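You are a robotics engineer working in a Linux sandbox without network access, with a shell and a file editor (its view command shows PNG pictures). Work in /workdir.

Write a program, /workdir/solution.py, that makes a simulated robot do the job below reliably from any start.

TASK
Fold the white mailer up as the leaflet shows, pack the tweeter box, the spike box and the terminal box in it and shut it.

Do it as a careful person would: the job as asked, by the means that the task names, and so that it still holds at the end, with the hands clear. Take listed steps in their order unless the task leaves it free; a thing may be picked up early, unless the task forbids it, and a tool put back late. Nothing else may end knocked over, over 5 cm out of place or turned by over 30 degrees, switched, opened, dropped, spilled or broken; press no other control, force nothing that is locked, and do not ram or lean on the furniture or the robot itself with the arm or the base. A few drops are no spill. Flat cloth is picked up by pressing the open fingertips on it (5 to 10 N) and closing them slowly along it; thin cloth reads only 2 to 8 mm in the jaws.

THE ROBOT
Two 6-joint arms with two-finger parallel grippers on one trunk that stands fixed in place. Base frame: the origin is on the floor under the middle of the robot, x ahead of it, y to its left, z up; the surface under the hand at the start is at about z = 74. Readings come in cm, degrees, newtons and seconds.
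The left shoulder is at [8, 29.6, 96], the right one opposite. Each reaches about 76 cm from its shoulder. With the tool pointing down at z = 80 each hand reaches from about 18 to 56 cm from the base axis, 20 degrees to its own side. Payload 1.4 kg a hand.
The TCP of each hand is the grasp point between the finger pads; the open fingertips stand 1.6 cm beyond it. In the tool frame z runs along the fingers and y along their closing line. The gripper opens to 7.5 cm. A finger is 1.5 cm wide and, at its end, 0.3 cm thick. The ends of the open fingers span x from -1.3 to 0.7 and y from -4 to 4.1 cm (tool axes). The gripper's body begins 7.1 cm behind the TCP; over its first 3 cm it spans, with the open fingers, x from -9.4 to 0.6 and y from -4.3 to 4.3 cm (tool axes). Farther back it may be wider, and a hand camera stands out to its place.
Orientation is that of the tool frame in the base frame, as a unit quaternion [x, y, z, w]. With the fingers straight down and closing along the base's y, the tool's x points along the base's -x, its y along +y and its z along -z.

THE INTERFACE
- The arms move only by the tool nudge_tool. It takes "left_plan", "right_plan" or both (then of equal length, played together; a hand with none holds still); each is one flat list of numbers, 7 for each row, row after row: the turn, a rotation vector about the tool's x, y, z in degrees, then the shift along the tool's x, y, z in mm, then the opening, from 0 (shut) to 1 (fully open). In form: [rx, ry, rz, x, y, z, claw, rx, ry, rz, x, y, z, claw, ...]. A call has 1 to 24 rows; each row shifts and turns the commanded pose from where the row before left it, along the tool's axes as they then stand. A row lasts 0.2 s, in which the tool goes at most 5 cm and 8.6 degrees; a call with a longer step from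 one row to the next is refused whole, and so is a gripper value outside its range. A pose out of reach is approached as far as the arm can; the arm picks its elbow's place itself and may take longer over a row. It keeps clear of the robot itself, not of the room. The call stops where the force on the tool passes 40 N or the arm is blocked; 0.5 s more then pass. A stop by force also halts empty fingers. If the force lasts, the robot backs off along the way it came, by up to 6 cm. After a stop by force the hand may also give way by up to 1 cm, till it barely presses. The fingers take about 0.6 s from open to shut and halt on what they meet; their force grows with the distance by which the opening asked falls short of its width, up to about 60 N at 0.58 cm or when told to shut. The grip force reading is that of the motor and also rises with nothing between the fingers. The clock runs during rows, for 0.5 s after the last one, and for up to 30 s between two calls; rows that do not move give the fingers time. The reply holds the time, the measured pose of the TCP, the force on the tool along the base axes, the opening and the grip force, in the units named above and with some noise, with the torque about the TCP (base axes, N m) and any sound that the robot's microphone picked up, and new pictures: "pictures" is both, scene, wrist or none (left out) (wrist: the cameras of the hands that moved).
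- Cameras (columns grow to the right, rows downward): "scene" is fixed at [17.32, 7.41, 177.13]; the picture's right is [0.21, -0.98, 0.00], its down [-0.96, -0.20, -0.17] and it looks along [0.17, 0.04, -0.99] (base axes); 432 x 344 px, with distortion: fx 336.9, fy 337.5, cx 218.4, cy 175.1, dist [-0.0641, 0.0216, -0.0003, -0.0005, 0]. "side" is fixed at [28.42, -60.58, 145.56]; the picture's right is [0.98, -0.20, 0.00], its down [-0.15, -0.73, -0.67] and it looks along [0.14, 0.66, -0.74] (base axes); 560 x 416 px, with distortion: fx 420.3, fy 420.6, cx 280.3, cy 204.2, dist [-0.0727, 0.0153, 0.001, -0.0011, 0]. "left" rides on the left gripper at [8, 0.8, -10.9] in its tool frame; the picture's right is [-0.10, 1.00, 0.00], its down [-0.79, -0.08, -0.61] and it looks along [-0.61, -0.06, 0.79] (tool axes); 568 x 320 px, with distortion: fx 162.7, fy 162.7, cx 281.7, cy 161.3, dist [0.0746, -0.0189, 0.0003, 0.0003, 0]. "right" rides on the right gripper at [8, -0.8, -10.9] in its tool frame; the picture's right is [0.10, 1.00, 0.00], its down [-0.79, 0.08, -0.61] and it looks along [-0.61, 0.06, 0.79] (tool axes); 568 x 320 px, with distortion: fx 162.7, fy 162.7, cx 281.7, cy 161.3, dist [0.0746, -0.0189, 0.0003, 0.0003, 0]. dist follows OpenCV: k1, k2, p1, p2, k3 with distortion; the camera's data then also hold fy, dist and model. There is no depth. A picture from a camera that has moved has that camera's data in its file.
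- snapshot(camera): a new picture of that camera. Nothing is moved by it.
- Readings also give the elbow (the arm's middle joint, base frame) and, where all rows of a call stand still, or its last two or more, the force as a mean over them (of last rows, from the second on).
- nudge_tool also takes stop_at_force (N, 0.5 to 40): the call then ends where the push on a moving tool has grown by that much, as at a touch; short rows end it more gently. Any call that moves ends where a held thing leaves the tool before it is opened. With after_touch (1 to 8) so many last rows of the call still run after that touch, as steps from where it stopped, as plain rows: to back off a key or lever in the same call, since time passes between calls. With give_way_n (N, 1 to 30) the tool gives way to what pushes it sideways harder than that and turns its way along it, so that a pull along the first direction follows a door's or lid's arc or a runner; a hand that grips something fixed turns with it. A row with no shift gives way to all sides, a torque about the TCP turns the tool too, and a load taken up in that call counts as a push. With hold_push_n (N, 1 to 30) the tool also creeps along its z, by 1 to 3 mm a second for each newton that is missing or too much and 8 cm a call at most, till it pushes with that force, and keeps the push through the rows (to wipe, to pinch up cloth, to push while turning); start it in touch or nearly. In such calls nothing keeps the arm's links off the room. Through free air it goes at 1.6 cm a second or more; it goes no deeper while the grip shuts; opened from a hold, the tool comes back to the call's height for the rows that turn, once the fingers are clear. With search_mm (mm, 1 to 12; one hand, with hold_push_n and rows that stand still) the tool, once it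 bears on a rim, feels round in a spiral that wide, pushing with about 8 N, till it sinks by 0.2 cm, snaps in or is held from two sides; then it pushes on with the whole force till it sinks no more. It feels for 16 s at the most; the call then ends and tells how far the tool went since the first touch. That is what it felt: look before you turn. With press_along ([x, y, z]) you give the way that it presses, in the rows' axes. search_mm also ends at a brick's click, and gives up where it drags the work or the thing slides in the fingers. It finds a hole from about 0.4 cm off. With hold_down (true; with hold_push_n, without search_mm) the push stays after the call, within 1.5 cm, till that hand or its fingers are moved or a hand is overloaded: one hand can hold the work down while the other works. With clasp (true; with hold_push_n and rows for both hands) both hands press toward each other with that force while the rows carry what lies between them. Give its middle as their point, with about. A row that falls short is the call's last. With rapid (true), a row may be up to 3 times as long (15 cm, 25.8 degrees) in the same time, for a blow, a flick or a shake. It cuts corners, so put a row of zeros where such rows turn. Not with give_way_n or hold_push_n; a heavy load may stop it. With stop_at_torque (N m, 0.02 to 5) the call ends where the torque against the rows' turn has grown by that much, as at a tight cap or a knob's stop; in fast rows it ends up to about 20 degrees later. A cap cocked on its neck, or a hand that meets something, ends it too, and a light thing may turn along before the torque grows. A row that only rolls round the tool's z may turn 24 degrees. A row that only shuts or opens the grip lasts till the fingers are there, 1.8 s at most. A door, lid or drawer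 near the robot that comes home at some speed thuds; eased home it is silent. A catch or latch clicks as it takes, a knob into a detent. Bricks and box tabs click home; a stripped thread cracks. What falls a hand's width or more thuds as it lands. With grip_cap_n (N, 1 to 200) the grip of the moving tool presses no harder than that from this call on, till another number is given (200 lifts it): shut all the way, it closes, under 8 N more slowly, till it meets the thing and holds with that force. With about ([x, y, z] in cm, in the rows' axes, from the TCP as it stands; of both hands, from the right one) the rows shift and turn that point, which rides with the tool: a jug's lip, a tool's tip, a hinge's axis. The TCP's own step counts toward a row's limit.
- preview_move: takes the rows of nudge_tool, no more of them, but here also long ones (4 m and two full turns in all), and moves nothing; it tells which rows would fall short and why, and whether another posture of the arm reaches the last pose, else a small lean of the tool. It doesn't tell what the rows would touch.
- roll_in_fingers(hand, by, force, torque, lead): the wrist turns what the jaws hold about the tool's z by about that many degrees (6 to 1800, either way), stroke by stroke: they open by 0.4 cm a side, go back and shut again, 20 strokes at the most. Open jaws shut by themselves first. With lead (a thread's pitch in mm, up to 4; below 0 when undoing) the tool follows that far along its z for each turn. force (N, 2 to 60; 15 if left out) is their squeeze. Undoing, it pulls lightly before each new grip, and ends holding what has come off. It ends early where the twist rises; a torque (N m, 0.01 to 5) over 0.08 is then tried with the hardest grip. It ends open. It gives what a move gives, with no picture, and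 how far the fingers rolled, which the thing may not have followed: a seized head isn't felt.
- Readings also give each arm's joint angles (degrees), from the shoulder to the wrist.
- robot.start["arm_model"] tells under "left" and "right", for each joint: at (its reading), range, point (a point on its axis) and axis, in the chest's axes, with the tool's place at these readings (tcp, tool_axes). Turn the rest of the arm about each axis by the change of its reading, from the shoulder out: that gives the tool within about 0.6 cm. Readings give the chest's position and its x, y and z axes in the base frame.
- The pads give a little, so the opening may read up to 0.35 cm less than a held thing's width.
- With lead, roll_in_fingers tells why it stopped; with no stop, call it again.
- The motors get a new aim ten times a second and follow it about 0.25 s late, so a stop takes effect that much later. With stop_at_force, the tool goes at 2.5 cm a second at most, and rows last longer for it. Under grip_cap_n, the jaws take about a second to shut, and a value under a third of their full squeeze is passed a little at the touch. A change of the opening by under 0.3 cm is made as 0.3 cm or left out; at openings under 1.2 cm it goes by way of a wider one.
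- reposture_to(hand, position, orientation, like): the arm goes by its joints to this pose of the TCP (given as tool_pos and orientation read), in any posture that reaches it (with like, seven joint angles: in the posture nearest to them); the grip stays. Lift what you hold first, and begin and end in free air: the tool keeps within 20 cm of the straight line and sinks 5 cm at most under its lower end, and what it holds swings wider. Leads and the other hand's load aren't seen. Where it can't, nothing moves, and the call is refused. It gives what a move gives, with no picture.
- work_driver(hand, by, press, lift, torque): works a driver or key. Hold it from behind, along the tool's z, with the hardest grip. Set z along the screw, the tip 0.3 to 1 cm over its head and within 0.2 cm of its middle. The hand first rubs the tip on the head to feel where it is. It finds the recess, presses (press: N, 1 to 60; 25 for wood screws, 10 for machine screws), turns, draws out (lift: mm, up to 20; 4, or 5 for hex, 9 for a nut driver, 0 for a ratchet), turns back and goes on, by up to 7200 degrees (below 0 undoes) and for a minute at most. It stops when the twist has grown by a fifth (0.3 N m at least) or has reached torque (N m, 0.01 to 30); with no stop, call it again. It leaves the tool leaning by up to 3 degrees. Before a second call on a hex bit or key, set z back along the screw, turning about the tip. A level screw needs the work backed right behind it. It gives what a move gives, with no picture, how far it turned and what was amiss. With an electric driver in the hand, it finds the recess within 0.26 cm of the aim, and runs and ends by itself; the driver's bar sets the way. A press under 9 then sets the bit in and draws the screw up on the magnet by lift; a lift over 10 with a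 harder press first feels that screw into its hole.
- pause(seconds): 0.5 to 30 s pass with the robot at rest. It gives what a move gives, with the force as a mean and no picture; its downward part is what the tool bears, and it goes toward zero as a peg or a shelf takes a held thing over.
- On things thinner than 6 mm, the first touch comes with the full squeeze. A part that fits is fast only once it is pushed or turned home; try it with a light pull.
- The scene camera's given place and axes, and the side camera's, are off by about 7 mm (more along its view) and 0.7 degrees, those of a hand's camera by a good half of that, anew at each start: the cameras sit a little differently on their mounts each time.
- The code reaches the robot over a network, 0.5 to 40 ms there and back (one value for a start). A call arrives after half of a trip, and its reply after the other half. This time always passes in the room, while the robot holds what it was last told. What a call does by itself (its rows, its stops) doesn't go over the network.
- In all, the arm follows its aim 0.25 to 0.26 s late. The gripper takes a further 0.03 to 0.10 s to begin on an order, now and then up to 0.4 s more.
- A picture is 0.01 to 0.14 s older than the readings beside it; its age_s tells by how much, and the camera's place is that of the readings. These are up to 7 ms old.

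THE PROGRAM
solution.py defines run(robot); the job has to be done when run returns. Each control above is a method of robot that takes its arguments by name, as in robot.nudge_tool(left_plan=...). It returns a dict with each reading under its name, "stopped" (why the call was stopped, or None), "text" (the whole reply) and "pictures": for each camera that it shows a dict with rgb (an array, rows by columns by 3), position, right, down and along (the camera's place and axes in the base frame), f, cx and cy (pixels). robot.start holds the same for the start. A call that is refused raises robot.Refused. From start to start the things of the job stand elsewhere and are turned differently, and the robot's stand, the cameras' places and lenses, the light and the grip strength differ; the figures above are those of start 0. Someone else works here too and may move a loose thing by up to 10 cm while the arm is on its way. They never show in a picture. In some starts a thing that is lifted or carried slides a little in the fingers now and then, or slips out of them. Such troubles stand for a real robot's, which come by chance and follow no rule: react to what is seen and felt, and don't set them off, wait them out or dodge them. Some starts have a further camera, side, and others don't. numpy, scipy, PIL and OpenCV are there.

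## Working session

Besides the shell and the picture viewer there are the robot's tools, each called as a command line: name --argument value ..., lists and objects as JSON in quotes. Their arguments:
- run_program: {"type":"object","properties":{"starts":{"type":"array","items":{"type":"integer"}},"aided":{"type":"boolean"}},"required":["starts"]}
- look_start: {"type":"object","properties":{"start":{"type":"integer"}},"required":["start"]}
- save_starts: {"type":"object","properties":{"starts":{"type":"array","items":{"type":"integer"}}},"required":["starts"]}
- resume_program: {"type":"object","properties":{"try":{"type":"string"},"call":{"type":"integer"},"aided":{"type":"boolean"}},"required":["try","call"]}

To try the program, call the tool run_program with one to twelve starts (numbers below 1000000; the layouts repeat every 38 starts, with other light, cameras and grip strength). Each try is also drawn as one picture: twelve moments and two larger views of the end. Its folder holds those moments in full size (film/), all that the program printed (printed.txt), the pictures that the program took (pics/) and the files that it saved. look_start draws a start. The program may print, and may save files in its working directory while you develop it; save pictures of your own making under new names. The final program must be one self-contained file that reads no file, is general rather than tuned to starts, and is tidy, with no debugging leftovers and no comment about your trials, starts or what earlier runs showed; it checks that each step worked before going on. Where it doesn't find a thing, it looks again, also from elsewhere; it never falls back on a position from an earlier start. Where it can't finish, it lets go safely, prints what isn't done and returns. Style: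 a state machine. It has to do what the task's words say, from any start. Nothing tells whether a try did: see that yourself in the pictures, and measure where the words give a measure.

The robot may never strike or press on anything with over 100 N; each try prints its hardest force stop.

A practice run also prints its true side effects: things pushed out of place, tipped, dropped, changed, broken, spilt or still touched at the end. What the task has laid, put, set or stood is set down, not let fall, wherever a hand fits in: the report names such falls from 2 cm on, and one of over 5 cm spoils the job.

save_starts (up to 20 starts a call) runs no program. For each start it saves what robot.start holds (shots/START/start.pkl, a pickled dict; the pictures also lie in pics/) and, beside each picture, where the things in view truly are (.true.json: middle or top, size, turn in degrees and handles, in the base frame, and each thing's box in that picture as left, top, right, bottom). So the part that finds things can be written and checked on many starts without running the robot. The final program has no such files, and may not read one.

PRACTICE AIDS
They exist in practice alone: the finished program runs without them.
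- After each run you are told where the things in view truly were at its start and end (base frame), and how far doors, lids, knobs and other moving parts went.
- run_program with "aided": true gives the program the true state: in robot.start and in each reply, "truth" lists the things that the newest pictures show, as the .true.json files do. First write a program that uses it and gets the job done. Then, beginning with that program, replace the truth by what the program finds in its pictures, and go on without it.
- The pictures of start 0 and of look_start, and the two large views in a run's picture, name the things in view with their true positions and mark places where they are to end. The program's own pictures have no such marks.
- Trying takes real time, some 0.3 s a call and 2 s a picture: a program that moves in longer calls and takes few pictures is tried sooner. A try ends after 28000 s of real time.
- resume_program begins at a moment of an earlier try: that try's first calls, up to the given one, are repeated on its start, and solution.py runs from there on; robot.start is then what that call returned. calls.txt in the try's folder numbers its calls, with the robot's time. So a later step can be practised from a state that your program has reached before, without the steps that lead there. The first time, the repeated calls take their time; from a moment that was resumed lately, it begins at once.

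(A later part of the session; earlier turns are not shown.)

View /workdir/tmp/a.png

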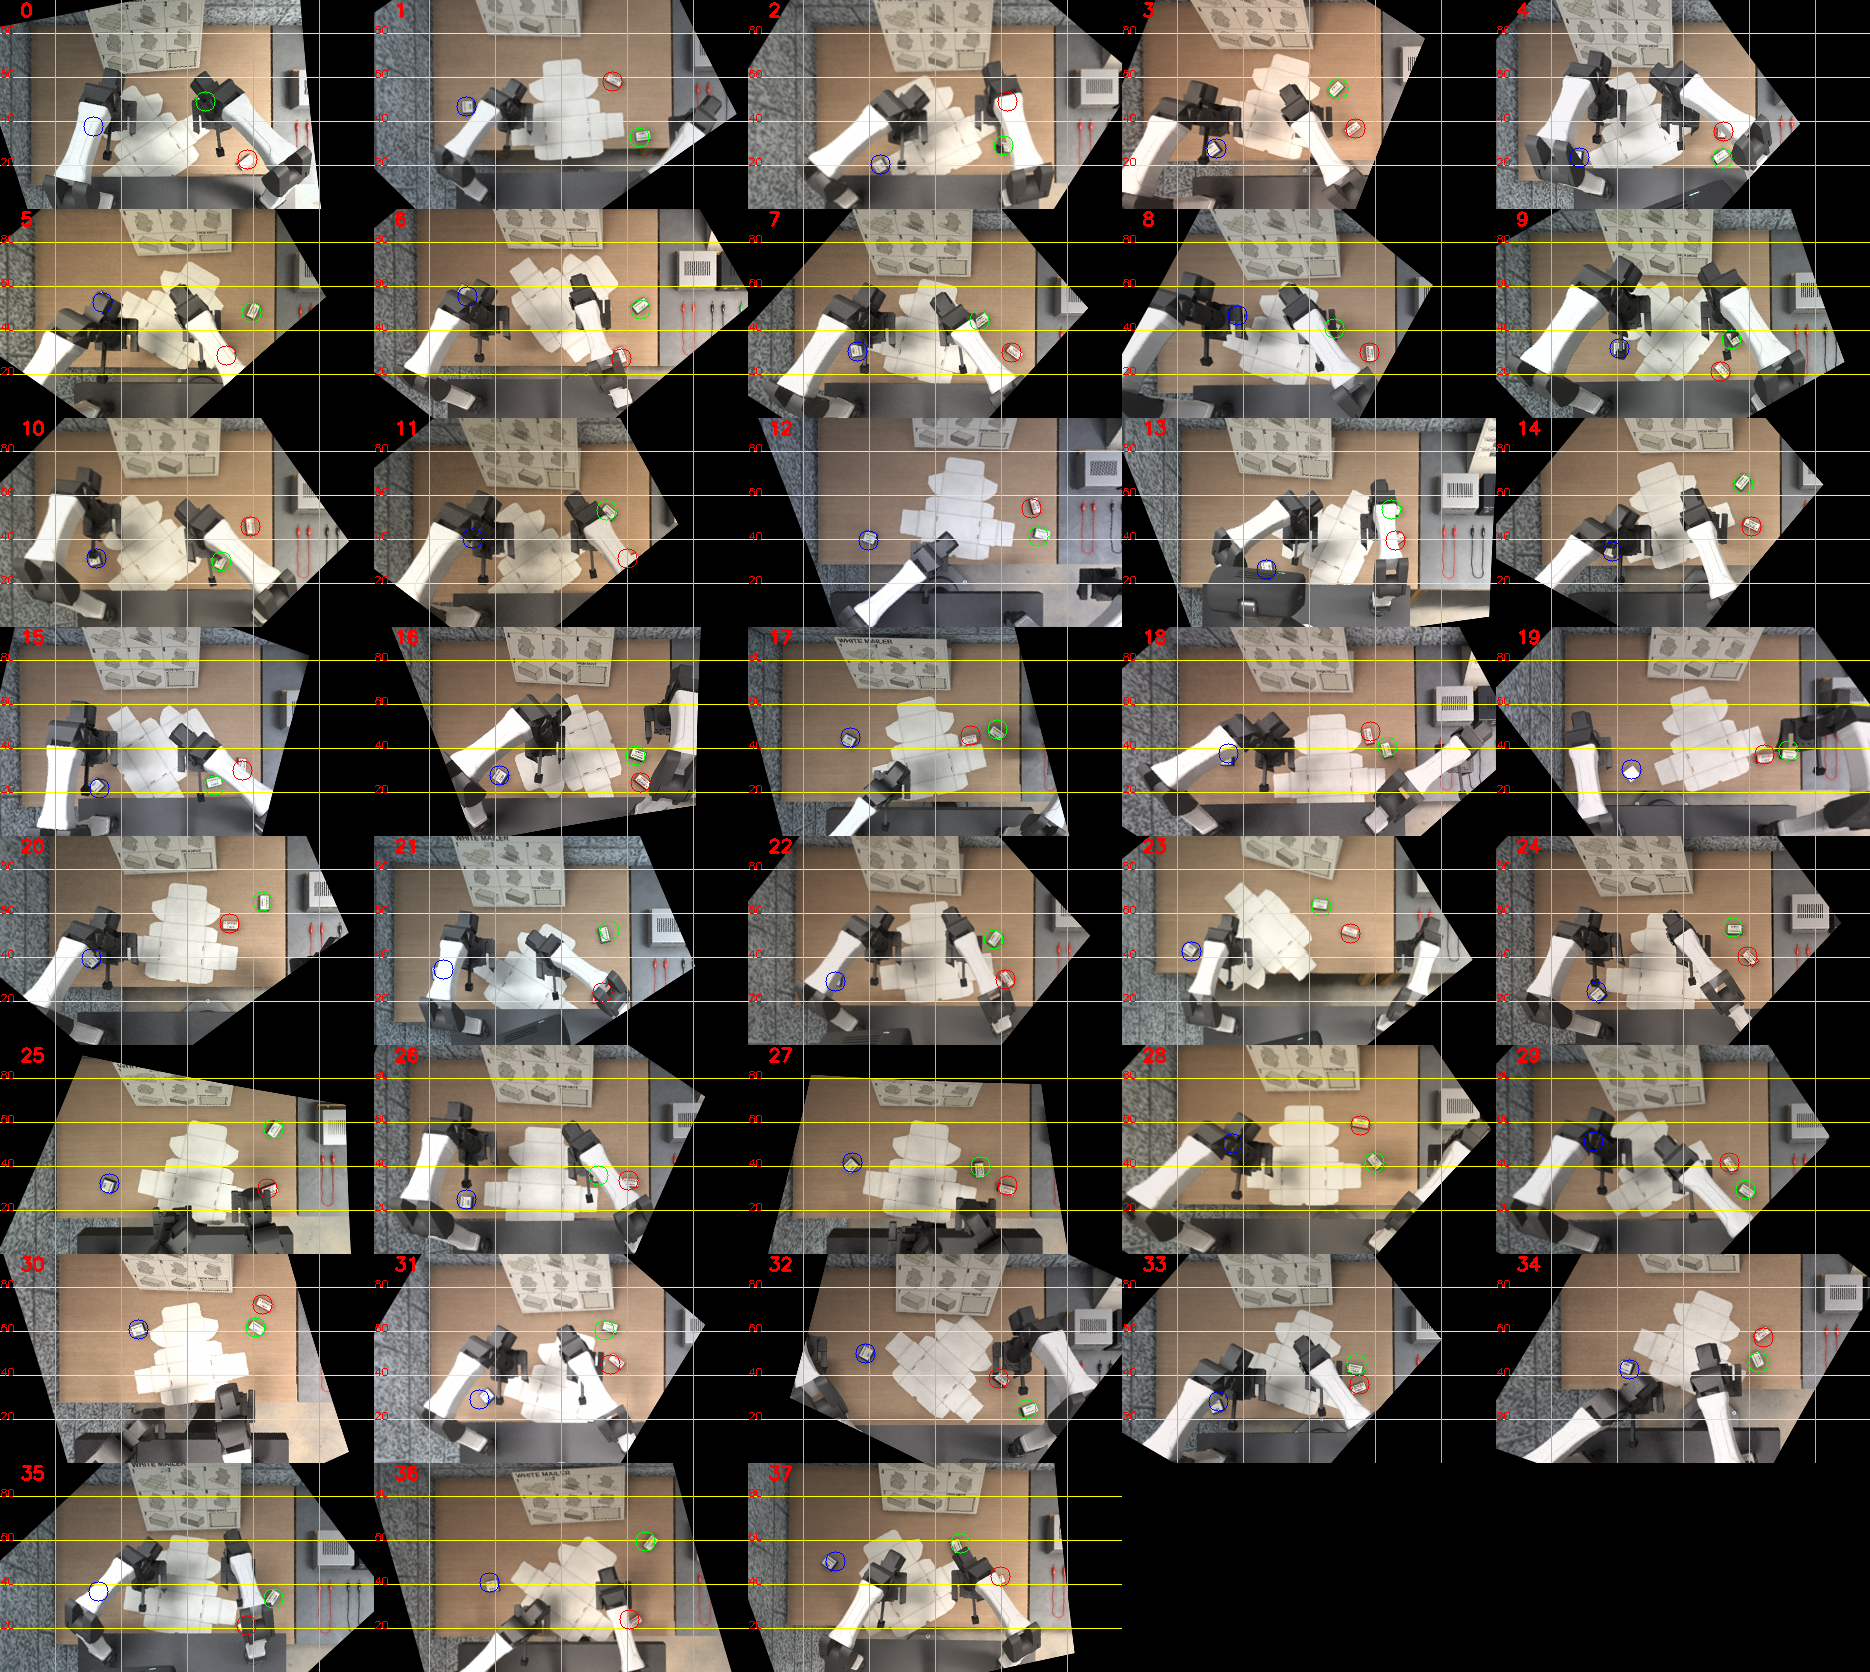

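```bash
cd /workdir; wc -l src/*.py exp/*.py; cat src/kin.py src/calib.py
```

```text
    70 src/calib.py
   174 src/kin.py
    60 src/mailer.py
   214 src/rig.py
    57 exp/base.py
    68 exp/base2.py
   122 exp/dev.py
    33 exp/drag.py
    25 exp/e1.py
    13 exp/e10.py
    12 exp/e2.py
    18 exp/e3.py
    21 exp/e4.py
    16 exp/e5.py
    19 exp/e6.py
    21 exp/e7.py
    29 exp/e8.py
    11 exp/e9.py
     6 exp/f1.py
    18 exp/f2.py
    25 exp/f3.py
    21 exp/f4.py
    13 exp/f5.py
    23 exp/f6.py
    21 exp/f7.py
     8 exp/f8.py
    18 exp/f9.py
    20 exp/g1.py
    19 exp/g2.py
    43 exp/g3.py
    30 exp/g4.py
    24 exp/g5.py
    30 exp/g6.py
    28 exp/g7.py
    16 exp/g8.py
    73 exp/h.py
     7 exp/h1.py
    93 exp/i.py
    11 exp/i1.py
    37 exp/j.py
     4 exp/j1.py
    11 exp/k.py
    11 exp/k1.py
    63 exp/l.py
    10 exp/l1.py
    39 exp/lib.py
    64 exp/m.py
    11 exp/m1.py
    16 exp/m2.py
    45 exp/n.py
    36 exp/p1.py
  1877 total
import math
import re
import numpy as np
import cv2
from scipy.optimize import least_squares
from scipy.spatial.transform import Rotation as Rot

X, Y, Z = np.eye(3)
HANDS = ("left", "right")


def unit(v):
    v = np.asarray(v, float)
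    return v / np.linalg.norm(v)


def turn(axis, degrees):
    """Rotation matrix about an axis."""
    return cv2.Rodrigues(unit(axis) * math.radians(degrees))[0]


def rotvec(R):
    return Rot.from_matrix(R).as_rotvec()


def frame(R=None, p=None):
    T = np.eye(4)
    if R is not None:
        T[:3, :3] = R
    if p is not None:
        T[:3, 3] = p
    return T


def inverse(T):
    return frame(T[:3, :3].T, -T[:3, :3].T @ T[:3, 3])


def apply(T, points):
    return np.asarray(points, float) @ T[:3, :3].T + T[:3, 3]


def hinge(point, axis, degrees):
    R = turn(axis, degrees)
    return frame(R, np.asarray(point, float) - R @ np.asarray(point, float))


def twist(x, about=(0, 0, 0)):
    """Small rigid motion: rotation vector x[:3] (radians) about a point, then shift x[3:]."""
    R = cv2.Rodrigues(np.array(x[:3], float))[0]
    return frame(R, np.asarray(about, float) - R @ np.asarray(about, float) + x[3:6])


def blend(A, B, s):
    R = A[:3, :3] @ cv2.Rodrigues(rotvec(A[:3, :3].T @ B[:3, :3]) * s)[0]
    return frame(R, A[:3, 3] + s * (B[:3, 3] - A[:3, 3]))


def gap(A, B):
    """Distance (cm) and angle (degrees) between two poses."""
    cos = (np.trace(A[:3, :3].T @ B[:3, :3]) - 1) / 2
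    return np.linalg.norm(A[:3, 3] - B[:3, 3]), math.degrees(math.acos(max(-1.0, min(1.0, cos))))


def aimed(z, x):
    """Tool orientation with the fingers along z and the camera's side toward x."""
    z = unit(z)
    x = unit(np.asarray(x, float) - z * (z @ np.asarray(x, float)))
    return np.column_stack([x, np.cross(z, x), z])


def wrap(degrees):
    return (degrees + 180.0) % 360.0 - 180.0


class Kinematics:
    """Forward and inverse kinematics of one arm, from the model that the robot gives."""
    USED = [0, 1, 3, 4, 5, 6]
    HAND = 13
    STIFFNESS = np.array([75.0, 75.0, 75.0, 11.0, 11.0, 11.0])

    def __init__(self, model, chest):
        self.at = np.array(model["at"], float)[self.USED]
        self.range = np.array(model["range"], float)[self.USED]
        self.points = apply(chest, np.array(model["point"])[self.USED])
        self.axes = np.array([unit(a) for a in np.array(model["axis"])[self.USED] @ chest[:3, :3].T])
        tool = Rot.from_matrix(np.array(model["tool_axes"]).T).as_matrix()
        self.tool = chest @ frame(tool, model["tcp"])
        p, a = self.points, self.axes
        wrist = p[5] + a[5] * ((p[4] - p[5]) @ a[5])
        self.wrist_in_tool = apply(inverse(self.tool), wrist)
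        out = np.cross(a[1], Z)
        self.heading = math.degrees(math.atan2(out[1], out[0]))
        self.shoulder_out = (p[1] - p[0]) @ out
        self.lengths, self.slopes = [], []
        for v in (p[2] - p[1], p[3] - p[2], wrist - p[3]):
            self.lengths.append(math.hypot(v @ out, v[2]))
            self.slopes.append(math.degrees(math.atan2(v[2], v @ out)))
        self.swing_sign = 1.0 if a[4] @ out > 0 else -1.0

    def links(self, q):
        """The motion of each link away from the model's own posture."""
        T, out = np.eye(4), []
        for point, axis, change in zip(self.points, self.axes, q - self.at):
            T = T @ hinge(point, axis, change)
            out.append(T)
        return out

    def forward(self, q):
        return self.links(q)[-1] @ self.tool

    def loaded(self, T, force, point):
        """The command under which the soft joints let the tool rest at T while it pushes at a point with a force."""
        q = self.solve(T)[0]
        L = self.links(q)
        torque = [np.cross(link[:3, :3] @ axis, point - apply(link, at)) @ force / 100
                  for link, axis, at in zip(L, self.axes, self.points)]
        return self.forward(q + np.degrees(torque / self.STIFFNESS)) @ inverse(L[-1] @ self.tool) @ T

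    def spheres(self, T):
        """Centres and radii of spheres that roughly fill the hand (the first HAND of them) and the arm."""
        L, p = self.links(self.solve(T)[0]), self.points
        wrist, swing = apply(T, self.wrist_in_tool), apply(L[3], p[4])
        shoulder, elbow, pitch = apply(L[0], p[1]), apply(L[1], p[2]), apply(L[2], p[3])
        parts = [(apply(T, [[0, 0, 0.6], [-1.2, 0, -1.6], [4, 0, -11.8]]), 1.0),
                 (apply(T, [[-2.4, 0, -4], [8.3, 0, -11.3]]), 2.4),
                 (apply(T, [[x, y, -7.2] for x in (-7.2, -4.4, -1.6) for y in (-2.2, 2.2)]), 2.3),
                 (apply(T, [[-4.4, 0, -10.5], [-4.4, 0, -13.5]]), 3.0),
                 (np.linspace(wrist, wrist + 1.45 * (swing - wrist), 3), 4.3), (np.linspace(pitch, swing, 3), 4.5),
                 (np.linspace(elbow, pitch, 8), 3.3), (np.linspace(shoulder, elbow, 7), 4.7)]
        return np.vstack([c for c, _ in parts]), np.concatenate([[r] * len(c) for c, r in parts])

    def eased(self, T, margin=3.0):
        """The pose turned about its point by as little as keeps the wrist's joints off their limits."""
        place, x = T[:3, 3] + T[:3, 2], T[:3, 0]
        for _ in range(8):
            q = self.solve(T)[0]
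            held = np.r_[q[:3], np.clip(q, self.range[:, 0] + margin, self.range[:, 1] - margin)[3:]]
            if np.abs(held - q).max() < 0.3:
                break
            R = (self.forward(held) @ inverse(self.forward(q)) @ T)[:3, :3]
            R = aimed(R[:, 2], x) if held[5] == q[5] else R
            T, x = frame(R, place - R[:, 2]), R[:, 0]
        return T

    def solve(self, T):
        """Joint angles for a tool pose and their least margin to a limit (degrees; below 0 out of reach)."""
        wrist = apply(T, self.wrist_in_tool)
        d = wrist - self.points[0]
        heading = math.atan2(d[1], d[0])
        out = np.array([math.cos(heading), math.sin(heading), 0.0])
        side = np.array([-out[1], out[0], 0.0])
        z = T[:3, 2]
        slope = math.atan2(z[2], z @ out)
        if slope > math.pi / 2:
            slope -= 2 * math.pi
        a, b, c = self.lengths
        r = d @ out - self.shoulder_out - c * math.cos(slope)
        h = wrist[2] - self.points[1][2] - c * math.sin(slope)
        reach = math.hypot(r, h)
        short = max(reach - (a + b), 0.0)
        reach = min(max(reach, 3.0), a + b)
        base = math.atan2(h, r)
        upper = base + math.acos(min(1.0, (a * a + reach * reach - b * b) / (2 * a * reach)))
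        fore = base - math.acos(min(1.0, (b * b + reach * reach - a * a) / (2 * b * reach)))
        d1, d2, d3 = (s0 - math.degrees(s) for s0, s in zip(self.slopes, (upper, fore, slope)))
        q = self.at.copy()
        q[0] += wrap(math.degrees(heading) - self.heading) * self.axes[0][2]
        q[1:4] += d1, d2 - d1, d3 - d2
        q[4] = 90.0 + self.swing_sign * math.degrees(math.asin(max(-1.0, min(1.0, z @ side))))
        swing_axis = np.cross(out * math.cos(slope) + Z * math.sin(slope), side)
        q[5] = math.degrees(math.atan2(-swing_axis @ T[:3, 1], -swing_axis @ T[:3, 0])) * self.swing_sign
        margin = min((q - self.range[:, 0]).min(), (self.range[:, 1] - q).min())
        return q, margin - 5 * short


class ArmErrors:
    """Where the tool truly is for given motor readings: joint offsets, mount, sag and play, learnt from pictures."""
    MASSES = (1.47, 0.98, 0.47, 0.37, 0.7)
    OFFSET, SHIFT, TILT, SAG, PLAY = slice(0, 6), slice(6, 9), slice(9, 11), slice(11, 15), slice(15, 17)
    CAMERA = slice(17, 23)
    MEAN = np.array([0.0] * 11 + [0.04, 0.12, 0.35, 0.5] + [0.12, 0.15] + [0.0] * 6)
    SPREAD = np.array([2.0] * 6 + [1.2] * 3 + [0.7] * 2 + [0.04, 0.06, 0.25, 0.4] + [0.1] * 2 + [0.3] * 3 + [0.3] * 3)

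    def __init__(self, kin):
        self.kin = kin
        self.x = self.MEAN.copy()
        self.views = []

    def load(self, q):
        """Gravity's torque on the four lifting joints, about its usual value (N m)."""
        kin, L = self.kin, self.kin.links(q)
        p = kin.points
        centres = np.array([apply(L[1], (p[1] + p[2]) / 2), apply(L[2], (p[2] + p[3]) / 2), apply(L[3], p[4]),
                            apply(L[4], p[5]), apply(L[5] @ kin.tool, [-4.4, 0, -9])])
        out = np.zeros(4)
        for j in range(1, 5):
            lever = np.array(self.MASSES[j - 1:]) @ (centres[j - 1:] - apply(L[j], p[j]))
            axis = L[j][:3, :3] @ kin.axes[j]
            out[j - 1] = 0.0981 * (lever[0] * axis[1] - lever[1] * axis[0])
        return out - [9.0, 4.8, 0.0, 0.0]

    def predict(self, x, q, load):
        q = q + x[self.OFFSET]
        q[1:5] += x[self.SAG] * load
        q[3:5] += x[self.PLAY] * np.tanh(load[2:] / 0.1)
        mount = twist(np.r_[np.radians(x[self.TILT]), 0, x[self.SHIFT]], self.kin.points[0])
        return mount @ self.kin.forward(q)

    def true(self, read):
        """The true tool pose for a pose as read."""
        q = self.kin.solve(read)[0]
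        return self.predict(self.x, q, self.load(q)) @ inverse(self.kin.forward(q)) @ read

    def read(self, true):
        """The reading at which the tool truly has this pose."""
        read = true
        for _ in range(3):
            read = read @ inverse(self.true(read)) @ true
        return read

    def mounted(self, x, camera_in_tool):
        c = x[self.CAMERA]
        return camera_in_tool @ twist(np.r_[np.radians(c[:3]), c[3:]])

    def camera(self, read, camera_as_read):
        return self.true(read) @ self.mounted(self.x, inverse(read) @ camera_as_read)

    def add_view(self, read, camera_as_read, camera_true):
        q = self.kin.solve(read)[0]
        self.views.append((q, self.load(q), inverse(self.kin.forward(q)) @ read,
                           inverse(read) @ camera_as_read, camera_true))

    def misfit(self, x):
        out = []
        for q, load, rest, camera_in_tool, seen in self.views:
            tool = self.predict(x, q, load) @ rest
            D = inverse(tool) @ seen @ inverse(self.mounted(x, camera_in_tool))
            out.append(np.r_[D[:3, 3] / 0.07, np.degrees(cv2.Rodrigues(D[:3, :3])[0].ravel()) / 0.15])
        return np.array(out)

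    def fit(self):
        self.x = least_squares(lambda x: np.r_[self.misfit(x).ravel(), (x - self.MEAN) / self.SPREAD],
                               self.x, loss="soft_l1", f_scale=2.0, max_nfev=12).x
```

```bash
cd /workdir; cat src/mailer.py src/rig.py
```

```text
CARD = 0.3
SIDES = {"left": -1, "right": 1}


def blank_panels():
    """The flat blank, in cm about the middle of its base, y toward the lid: parent, hinge point, way out, outline."""
    def across(half, y0, y1):
        return [(-half, y0), (half, y0), (half, y1), (-half, y1)]

    tuck = [(8.7, 24.66), (8.7, 29.0), (8.45, 30.05), (7.5, 31.03), (6.4, 31.3)]
    panels = {
        "base": (None, None, None, across(10.33, -5.9, 5.9)),
        "front": ("base", (0, -5.9), -Y, across(9.99, -13.15, -5.9)),
        "back": ("base", (0, 5.9), Y, across(9.99, 5.9, 13.22)),
        "lid": ("back", (0, 13.22), Y, across(9.22, 13.22, 24.66)),
        "tuck": ("lid", (0, 24.66), Y, tuck + [(-x, y) for x, y in tuck[::-1]]),
    }
    ear = [(9.99, 6.15), (15.35, 6.15), (15.35, 11.35), (12.8, 12.8), (9.99, 12.95)]
    right = {
        "front ear": ("front", (9.99, -9.6), [(x, -y) for x, y in ear[::-1]]),
        "back ear": ("back", (9.99, 9.6), ear),
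        "outer": ("base", (10.33, 0), [(10.33, -6.02), (17.63, -6.02), (17.63, 6.02), (10.33, 6.02)]),
        "top": ("outer", (17.63, 0), [(17.63, -6.02), (18.31, -5.6), (18.31, 5.6), (17.63, 6.02)]),
        "inner": ("top", (18.31, 0), [(18.31, -5.6), (25.3, -5.3), (25.3, 5.3), (18.31, 5.6)]),
        "wing": ("lid", (9.22, 18.8), [(9.22, 13.5), (10.9, 13.96), (12.2, 14.6), (13.55, 15.8), (15.5, 18.3),
                                      (15.5, 21.7), (9.22, 23.95)]),
    }
    for side, s in SIDES.items():
        for name, (parent, (px, py), outline) in right.items():
            parent = f"{side} {parent}" if parent in right else parent
            panels[f"{side} {name}"] = (parent, (s * px, py), s * X, [(s * x, y) for x, y in outline[::s]])
    return panels


PANELS = blank_panels()
OUTLINES = {name: np.array([(x, y, CARD / 2) for x, y in panel[3]]) for name, panel in PANELS.items()}
CORNERS = np.vstack(list(OUTLINES.values()))


def panel_frames(folds):
    """For fold angles (degrees, 0 flat), the motion that takes each panel from the flat blank to its place."""
    frames = {}
    for name, (parent, point, out, _) in PANELS.items():
        if parent is None:
            frames[name] = np.eye(4)
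        elif folds.get(name):
            frames[name] = frames[parent] @ hinge((*point, CARD / 2), np.cross(out, Z), folds[name])
        else:
            frames[name] = frames[parent]
    return frames


def depth_inside(outline, points):
    """How far points lie inside a convex outline (below 0 outside)."""
    a = outline[:, :2]
    edge = np.roll(a, -1, 0) - a
    inward = np.c_[-edge[:, 1], edge[:, 0]] / np.linalg.norm(edge, axis=1)[:, None]
    return (np.asarray(points)[..., :2] @ inward.T - (a * inward).sum(1)).min(-1)


JAWS = 7.5
TIP = 1.6


class Trouble(Exception):
    """A step that did not work."""


def tip_at(point, R, corner=(0.0, 0.0)):
    """Tool pose that puts a point of the fingers' end (x, y in the tool) at a place."""
    return frame(R, np.asarray(point, float) - R @ [corner[0], corner[1], TIP])


def standing(point, R):
    """Tool pose in which the shut fingers stand on a level surface at a place."""
    return tip_at(point, R, (0.6 if R[2, 0] < -0.02 else -0.8 if R[2, 0] > 0.02 else 0.0,
                             -0.3 * np.clip(R[2, 1] / 0.02, -1, 1)))


def shifted(T, x=0.0, y=0.0, z=0.0):
    return frame(T[:3, :3], T[:3, 3] + [x, y, z])


def leaning(toward, degrees):
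    """Direction of fingers that point down and, by so many degrees, toward a level direction."""
    return unit(toward) * math.sin(math.radians(degrees)) - Z * math.cos(math.radians(degrees))


class Arm:
    def __init__(self, name, start, chest):
        self.name = name
        self.kin = Kinematics(start["arm_model"][name], chest)
        self.errors = ArmErrors(self.kin)
        self.note(start)
        self.aim = self.reading
        self.claw = min(1.0, self.opening / JAWS)

    def note(self, reply):
        if self.name + "_tool_pos" in reply:
            self.reading = frame(Rot.from_quat(reply[self.name + "_orientation"]).as_matrix(), reply[self.name + "_tool_pos"])
            self.force = np.array(reply[self.name + "_force"], float)
            self.opening = reply[self.name + "_opening"]

    def margin(self, T):
        return self.kin.solve(T)[1]

    def body_clearance(self, T):
        """How far hand and wrist keep from the robot's plate and from the arm's own foot."""
        centres, radii = (a[:self.kin.HAND + 6] for a in self.kin.spheres(T))
        foot = self.kin.points[0]
        plate = np.maximum(centres[:, 0] - foot[0] - 10.0, centres[:, 2] - foot[2] + 5.0)
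        return (np.minimum(plate, np.linalg.norm((centres - foot)[:, :2], axis=1) - 7.0) - radii).min()

    def outward(self, point):
        """The level direction from the arm's foot to a place."""
        return unit((np.asarray(point, float) - self.kin.points[0]) * [1, 1, 0])


class Rig:
    """Moves the arms. Poses are true ones, given in the frame `self.work`; a number in a way sets the opening (cm)."""
    ROWS = 24

    def __init__(self, robot):
        self.robot = robot
        chest = frame(np.array(robot.start["chest axes"], float).T, robot.start["chest position"])
        self.arms = {hand: Arm(hand, robot.start, chest) for hand in HANDS}
        self.work = np.eye(4)

    def call(self, control, **arguments):
        reply = getattr(self.robot, control)(**arguments)
        for arm in self.arms.values():
            arm.note(reply)
        return reply

    def pose(self, hand):
        arm = self.arms[hand]
        return inverse(self.work) @ arm.errors.true(arm.reading)

    def aim(self, hand):
        arm = self.arms[hand]
        return inverse(self.work) @ arm.errors.true(arm.aim)

    def tip(self, hand):
        return apply(self.pose(hand), [0, 0, TIP])

    def force(self, hand):
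        return self.work[:3, :3].T @ self.arms[hand].force

    def as_read(self, hand, T):
        return self.arms[hand].errors.read(self.work @ T)

    def pushing(self, hand, T, force, corner=(0.0, 0.0)):
        """The aim that makes the fingers' end, or another point of the tool, push with a force (N) at T."""
        T = self.work @ T
        aim = self.arms[hand].kin.loaded(T, self.work[:3, :3] @ force, apply(T, [*corner, TIP][:3]))
        return inverse(self.work) @ aim

    def arms_gap(self, left, right):
        (a, ra), (b, rb) = (self.arms[hand].kin.spheres(self.work @ T) for hand, T in zip(HANDS, (left, right)))
        return (np.linalg.norm(a[:, None] - b, axis=2) - ra[:, None] - rb).min()

    def rows(self, hand, way, step, swing):
        """Cuts a way into rows of aim and claw. A pair of pose and opening changes both together."""
        arm = self.arms[hand]
        T, claw, out = arm.aim, arm.claw, []
        for item in way if isinstance(way, list) else [way]:
            goal, opening = item if isinstance(item, tuple) else (item, None) if np.ndim(item) else (None, item)
            T1 = T if goal is None else arm.kin.eased(self.as_read(hand, goal))
            claw1 = claw if opening is None else min(1.0, max(0.0, opening / JAWS))
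            distance, angle = gap(T, T1)
            n = max(1, math.ceil(distance / step), math.ceil(angle / swing))
            late = goal is not None
            out += [(blend(T, T1, k / n), claw + (claw1 - claw) * (k - late) / n) for k in range(1, n + 1)]
            T, claw = T1, claw1
        return out if out[-1][1] == claw else out + [(T, claw)]

    def send(self, plans, options):
        """One call with as many of the rows as fit in; gives the reply and how many of them are done."""
        numbers, owners = {hand: [] for hand in plans}, []
        for k, goals in enumerate(zip(*plans.values())):
            starts = [self.arms[hand].aim for hand in plans]
            gaps = [gap(A, T) for A, (T, _) in zip(starts, goals)]
            n = max(max(1, math.ceil(distance / 4.9), math.ceil(angle / 8.5)) for distance, angle in gaps)
            if owners and len(owners) + n > self.ROWS:
                break
            owners += [k] * n
            for hand, A, (T, claw) in zip(plans, starts, goals):
                arm = self.arms[hand]
                for i in range(1, n + 1):
                    D = inverse(arm.aim) @ blend(A, T, i / n)
                    numbers[hand] += [float(v) for v in (*np.degrees(rotvec(D[:3, :3])), *(10 * D[:3, 3]), claw)]
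                    arm.aim, arm.claw = blend(A, T, i / n), claw
        reply = self.call("nudge_tool", **{hand + "_plan": plan for hand, plan in numbers.items()}, **options)
        if not reply["stopped"]:
            return reply, owners[-1] + 1
        for arm in self.arms.values():
            arm.aim = arm.reading
        row = re.search(r"stopped in row (\d+)", reply["text"])
        return reply, owners[int(row.group(1)) - 1 if row else -1]

    def play(self, plans, carrying=False, **options):
        """Plays rows. Card that slides out from between the fingers ends a call; the rest is then taken up again."""
        count = max(len(plan) for plan in plans.values())
        plans = {hand: plan + plan[-1:] * (count - len(plan)) for hand, plan in plans.items()}
        resting = {hand: (arm.aim, arm.claw) for hand, arm in self.arms.items() if hand not in plans}
        slips = 0
        while count:
            reply, done = self.send(plans, options)
            count -= done
            plans = {hand: plan[done:] for hand, plan in plans.items()}
            if reply["stopped"]:
                slips += 1
                if carrying or slips > 4 or "held thing left" not in reply["stopped"]:
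                    break
                plans.update({hand: [row] * count for hand, row in resting.items()})
        return reply

    def move(self, ways, step=3.0, swing=7.0, **options):
        return self.play({hand: self.rows(hand, way, step, swing) for hand, way in ways.items()}, **options)

    def swing_rows(self, hand, goals, opening):
        """Rows through free air that go evenly in the joints from pose to pose."""
        arm = self.arms[hand]
        T, fine = arm.aim, []
        for goal in goals:
            T1 = arm.kin.eased(self.as_read(hand, goal))
            q0, q1 = arm.kin.solve(T)[0], arm.kin.solve(T1)[0]
            rest0, rest1 = inverse(arm.kin.forward(q0)) @ T, inverse(arm.kin.forward(q1)) @ T1
            n = max(2, math.ceil(np.abs(q1 - q0).max() / 1.5))
            for k in range(1, n + 1):
                P = arm.kin.forward(q0 + (q1 - q0) * k / n) @ blend(rest0, rest1, k / n)
                P[2, 3] = max(P[2, 3], T[2, 3] + (T1[2, 3] - T[2, 3]) * k / n - 0.5)
                fine.append(P)
            T = T1
        poses, last = [], arm.aim
        for P, following in zip(fine, fine[1:]):
            distance, angle = gap(last, following)
            if distance > 4.2 or angle > 8.4:
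                poses.append(P)
                last = P
        claw = arm.claw if opening is None else min(1.0, opening / JAWS)
        return [(P, claw) for P in poses + [T]]

    def travel(self, goals, opening=None):
        """Takes the hands through free air by way of the given poses."""
        for hand in goals:
            arm = self.arms[hand]
            if gap(arm.aim, arm.reading)[0] > 1.2:
                arm.aim = frame(arm.aim[:3, :3], arm.reading[:3, 3])
        reply = self.play({hand: self.swing_rows(hand, way if isinstance(way, list) else [way], opening)
                           for hand, way in goals.items()})
        if reply["stopped"]:
            raise Trouble("an arm met something on its way")
        return reply

    def settle(self, hand, T, tries=2, within=0.1, axes=(1, 1, 1)):
        """Makes up for what the soft arm falls short of a place."""
        for _ in range(tries):
            miss = (T[:3, 3] - self.pose(hand)[:3, 3]) * axes
            if np.linalg.norm(miss) < within:
                break
            self.move({hand: shifted(self.aim(hand), *miss)})

    def touch(self, hand, depth, force=4.0):
        """Lowers a hand till it meets something; tells whether it did."""
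        reply = self.move({hand: shifted(self.aim(hand), z=-depth)}, step=0.2, stop_at_force=force)
        return bool(reply["stopped"])

    def hold_down(self, hand, force):
        down = self.pose(hand)[:3, :3].T @ -Z
        arm = self.arms[hand]
        self.play({hand: [(arm.aim, arm.claw)] * 8}, hold_push_n=force, hold_down=True, press_along=[float(v) for v in down])
```

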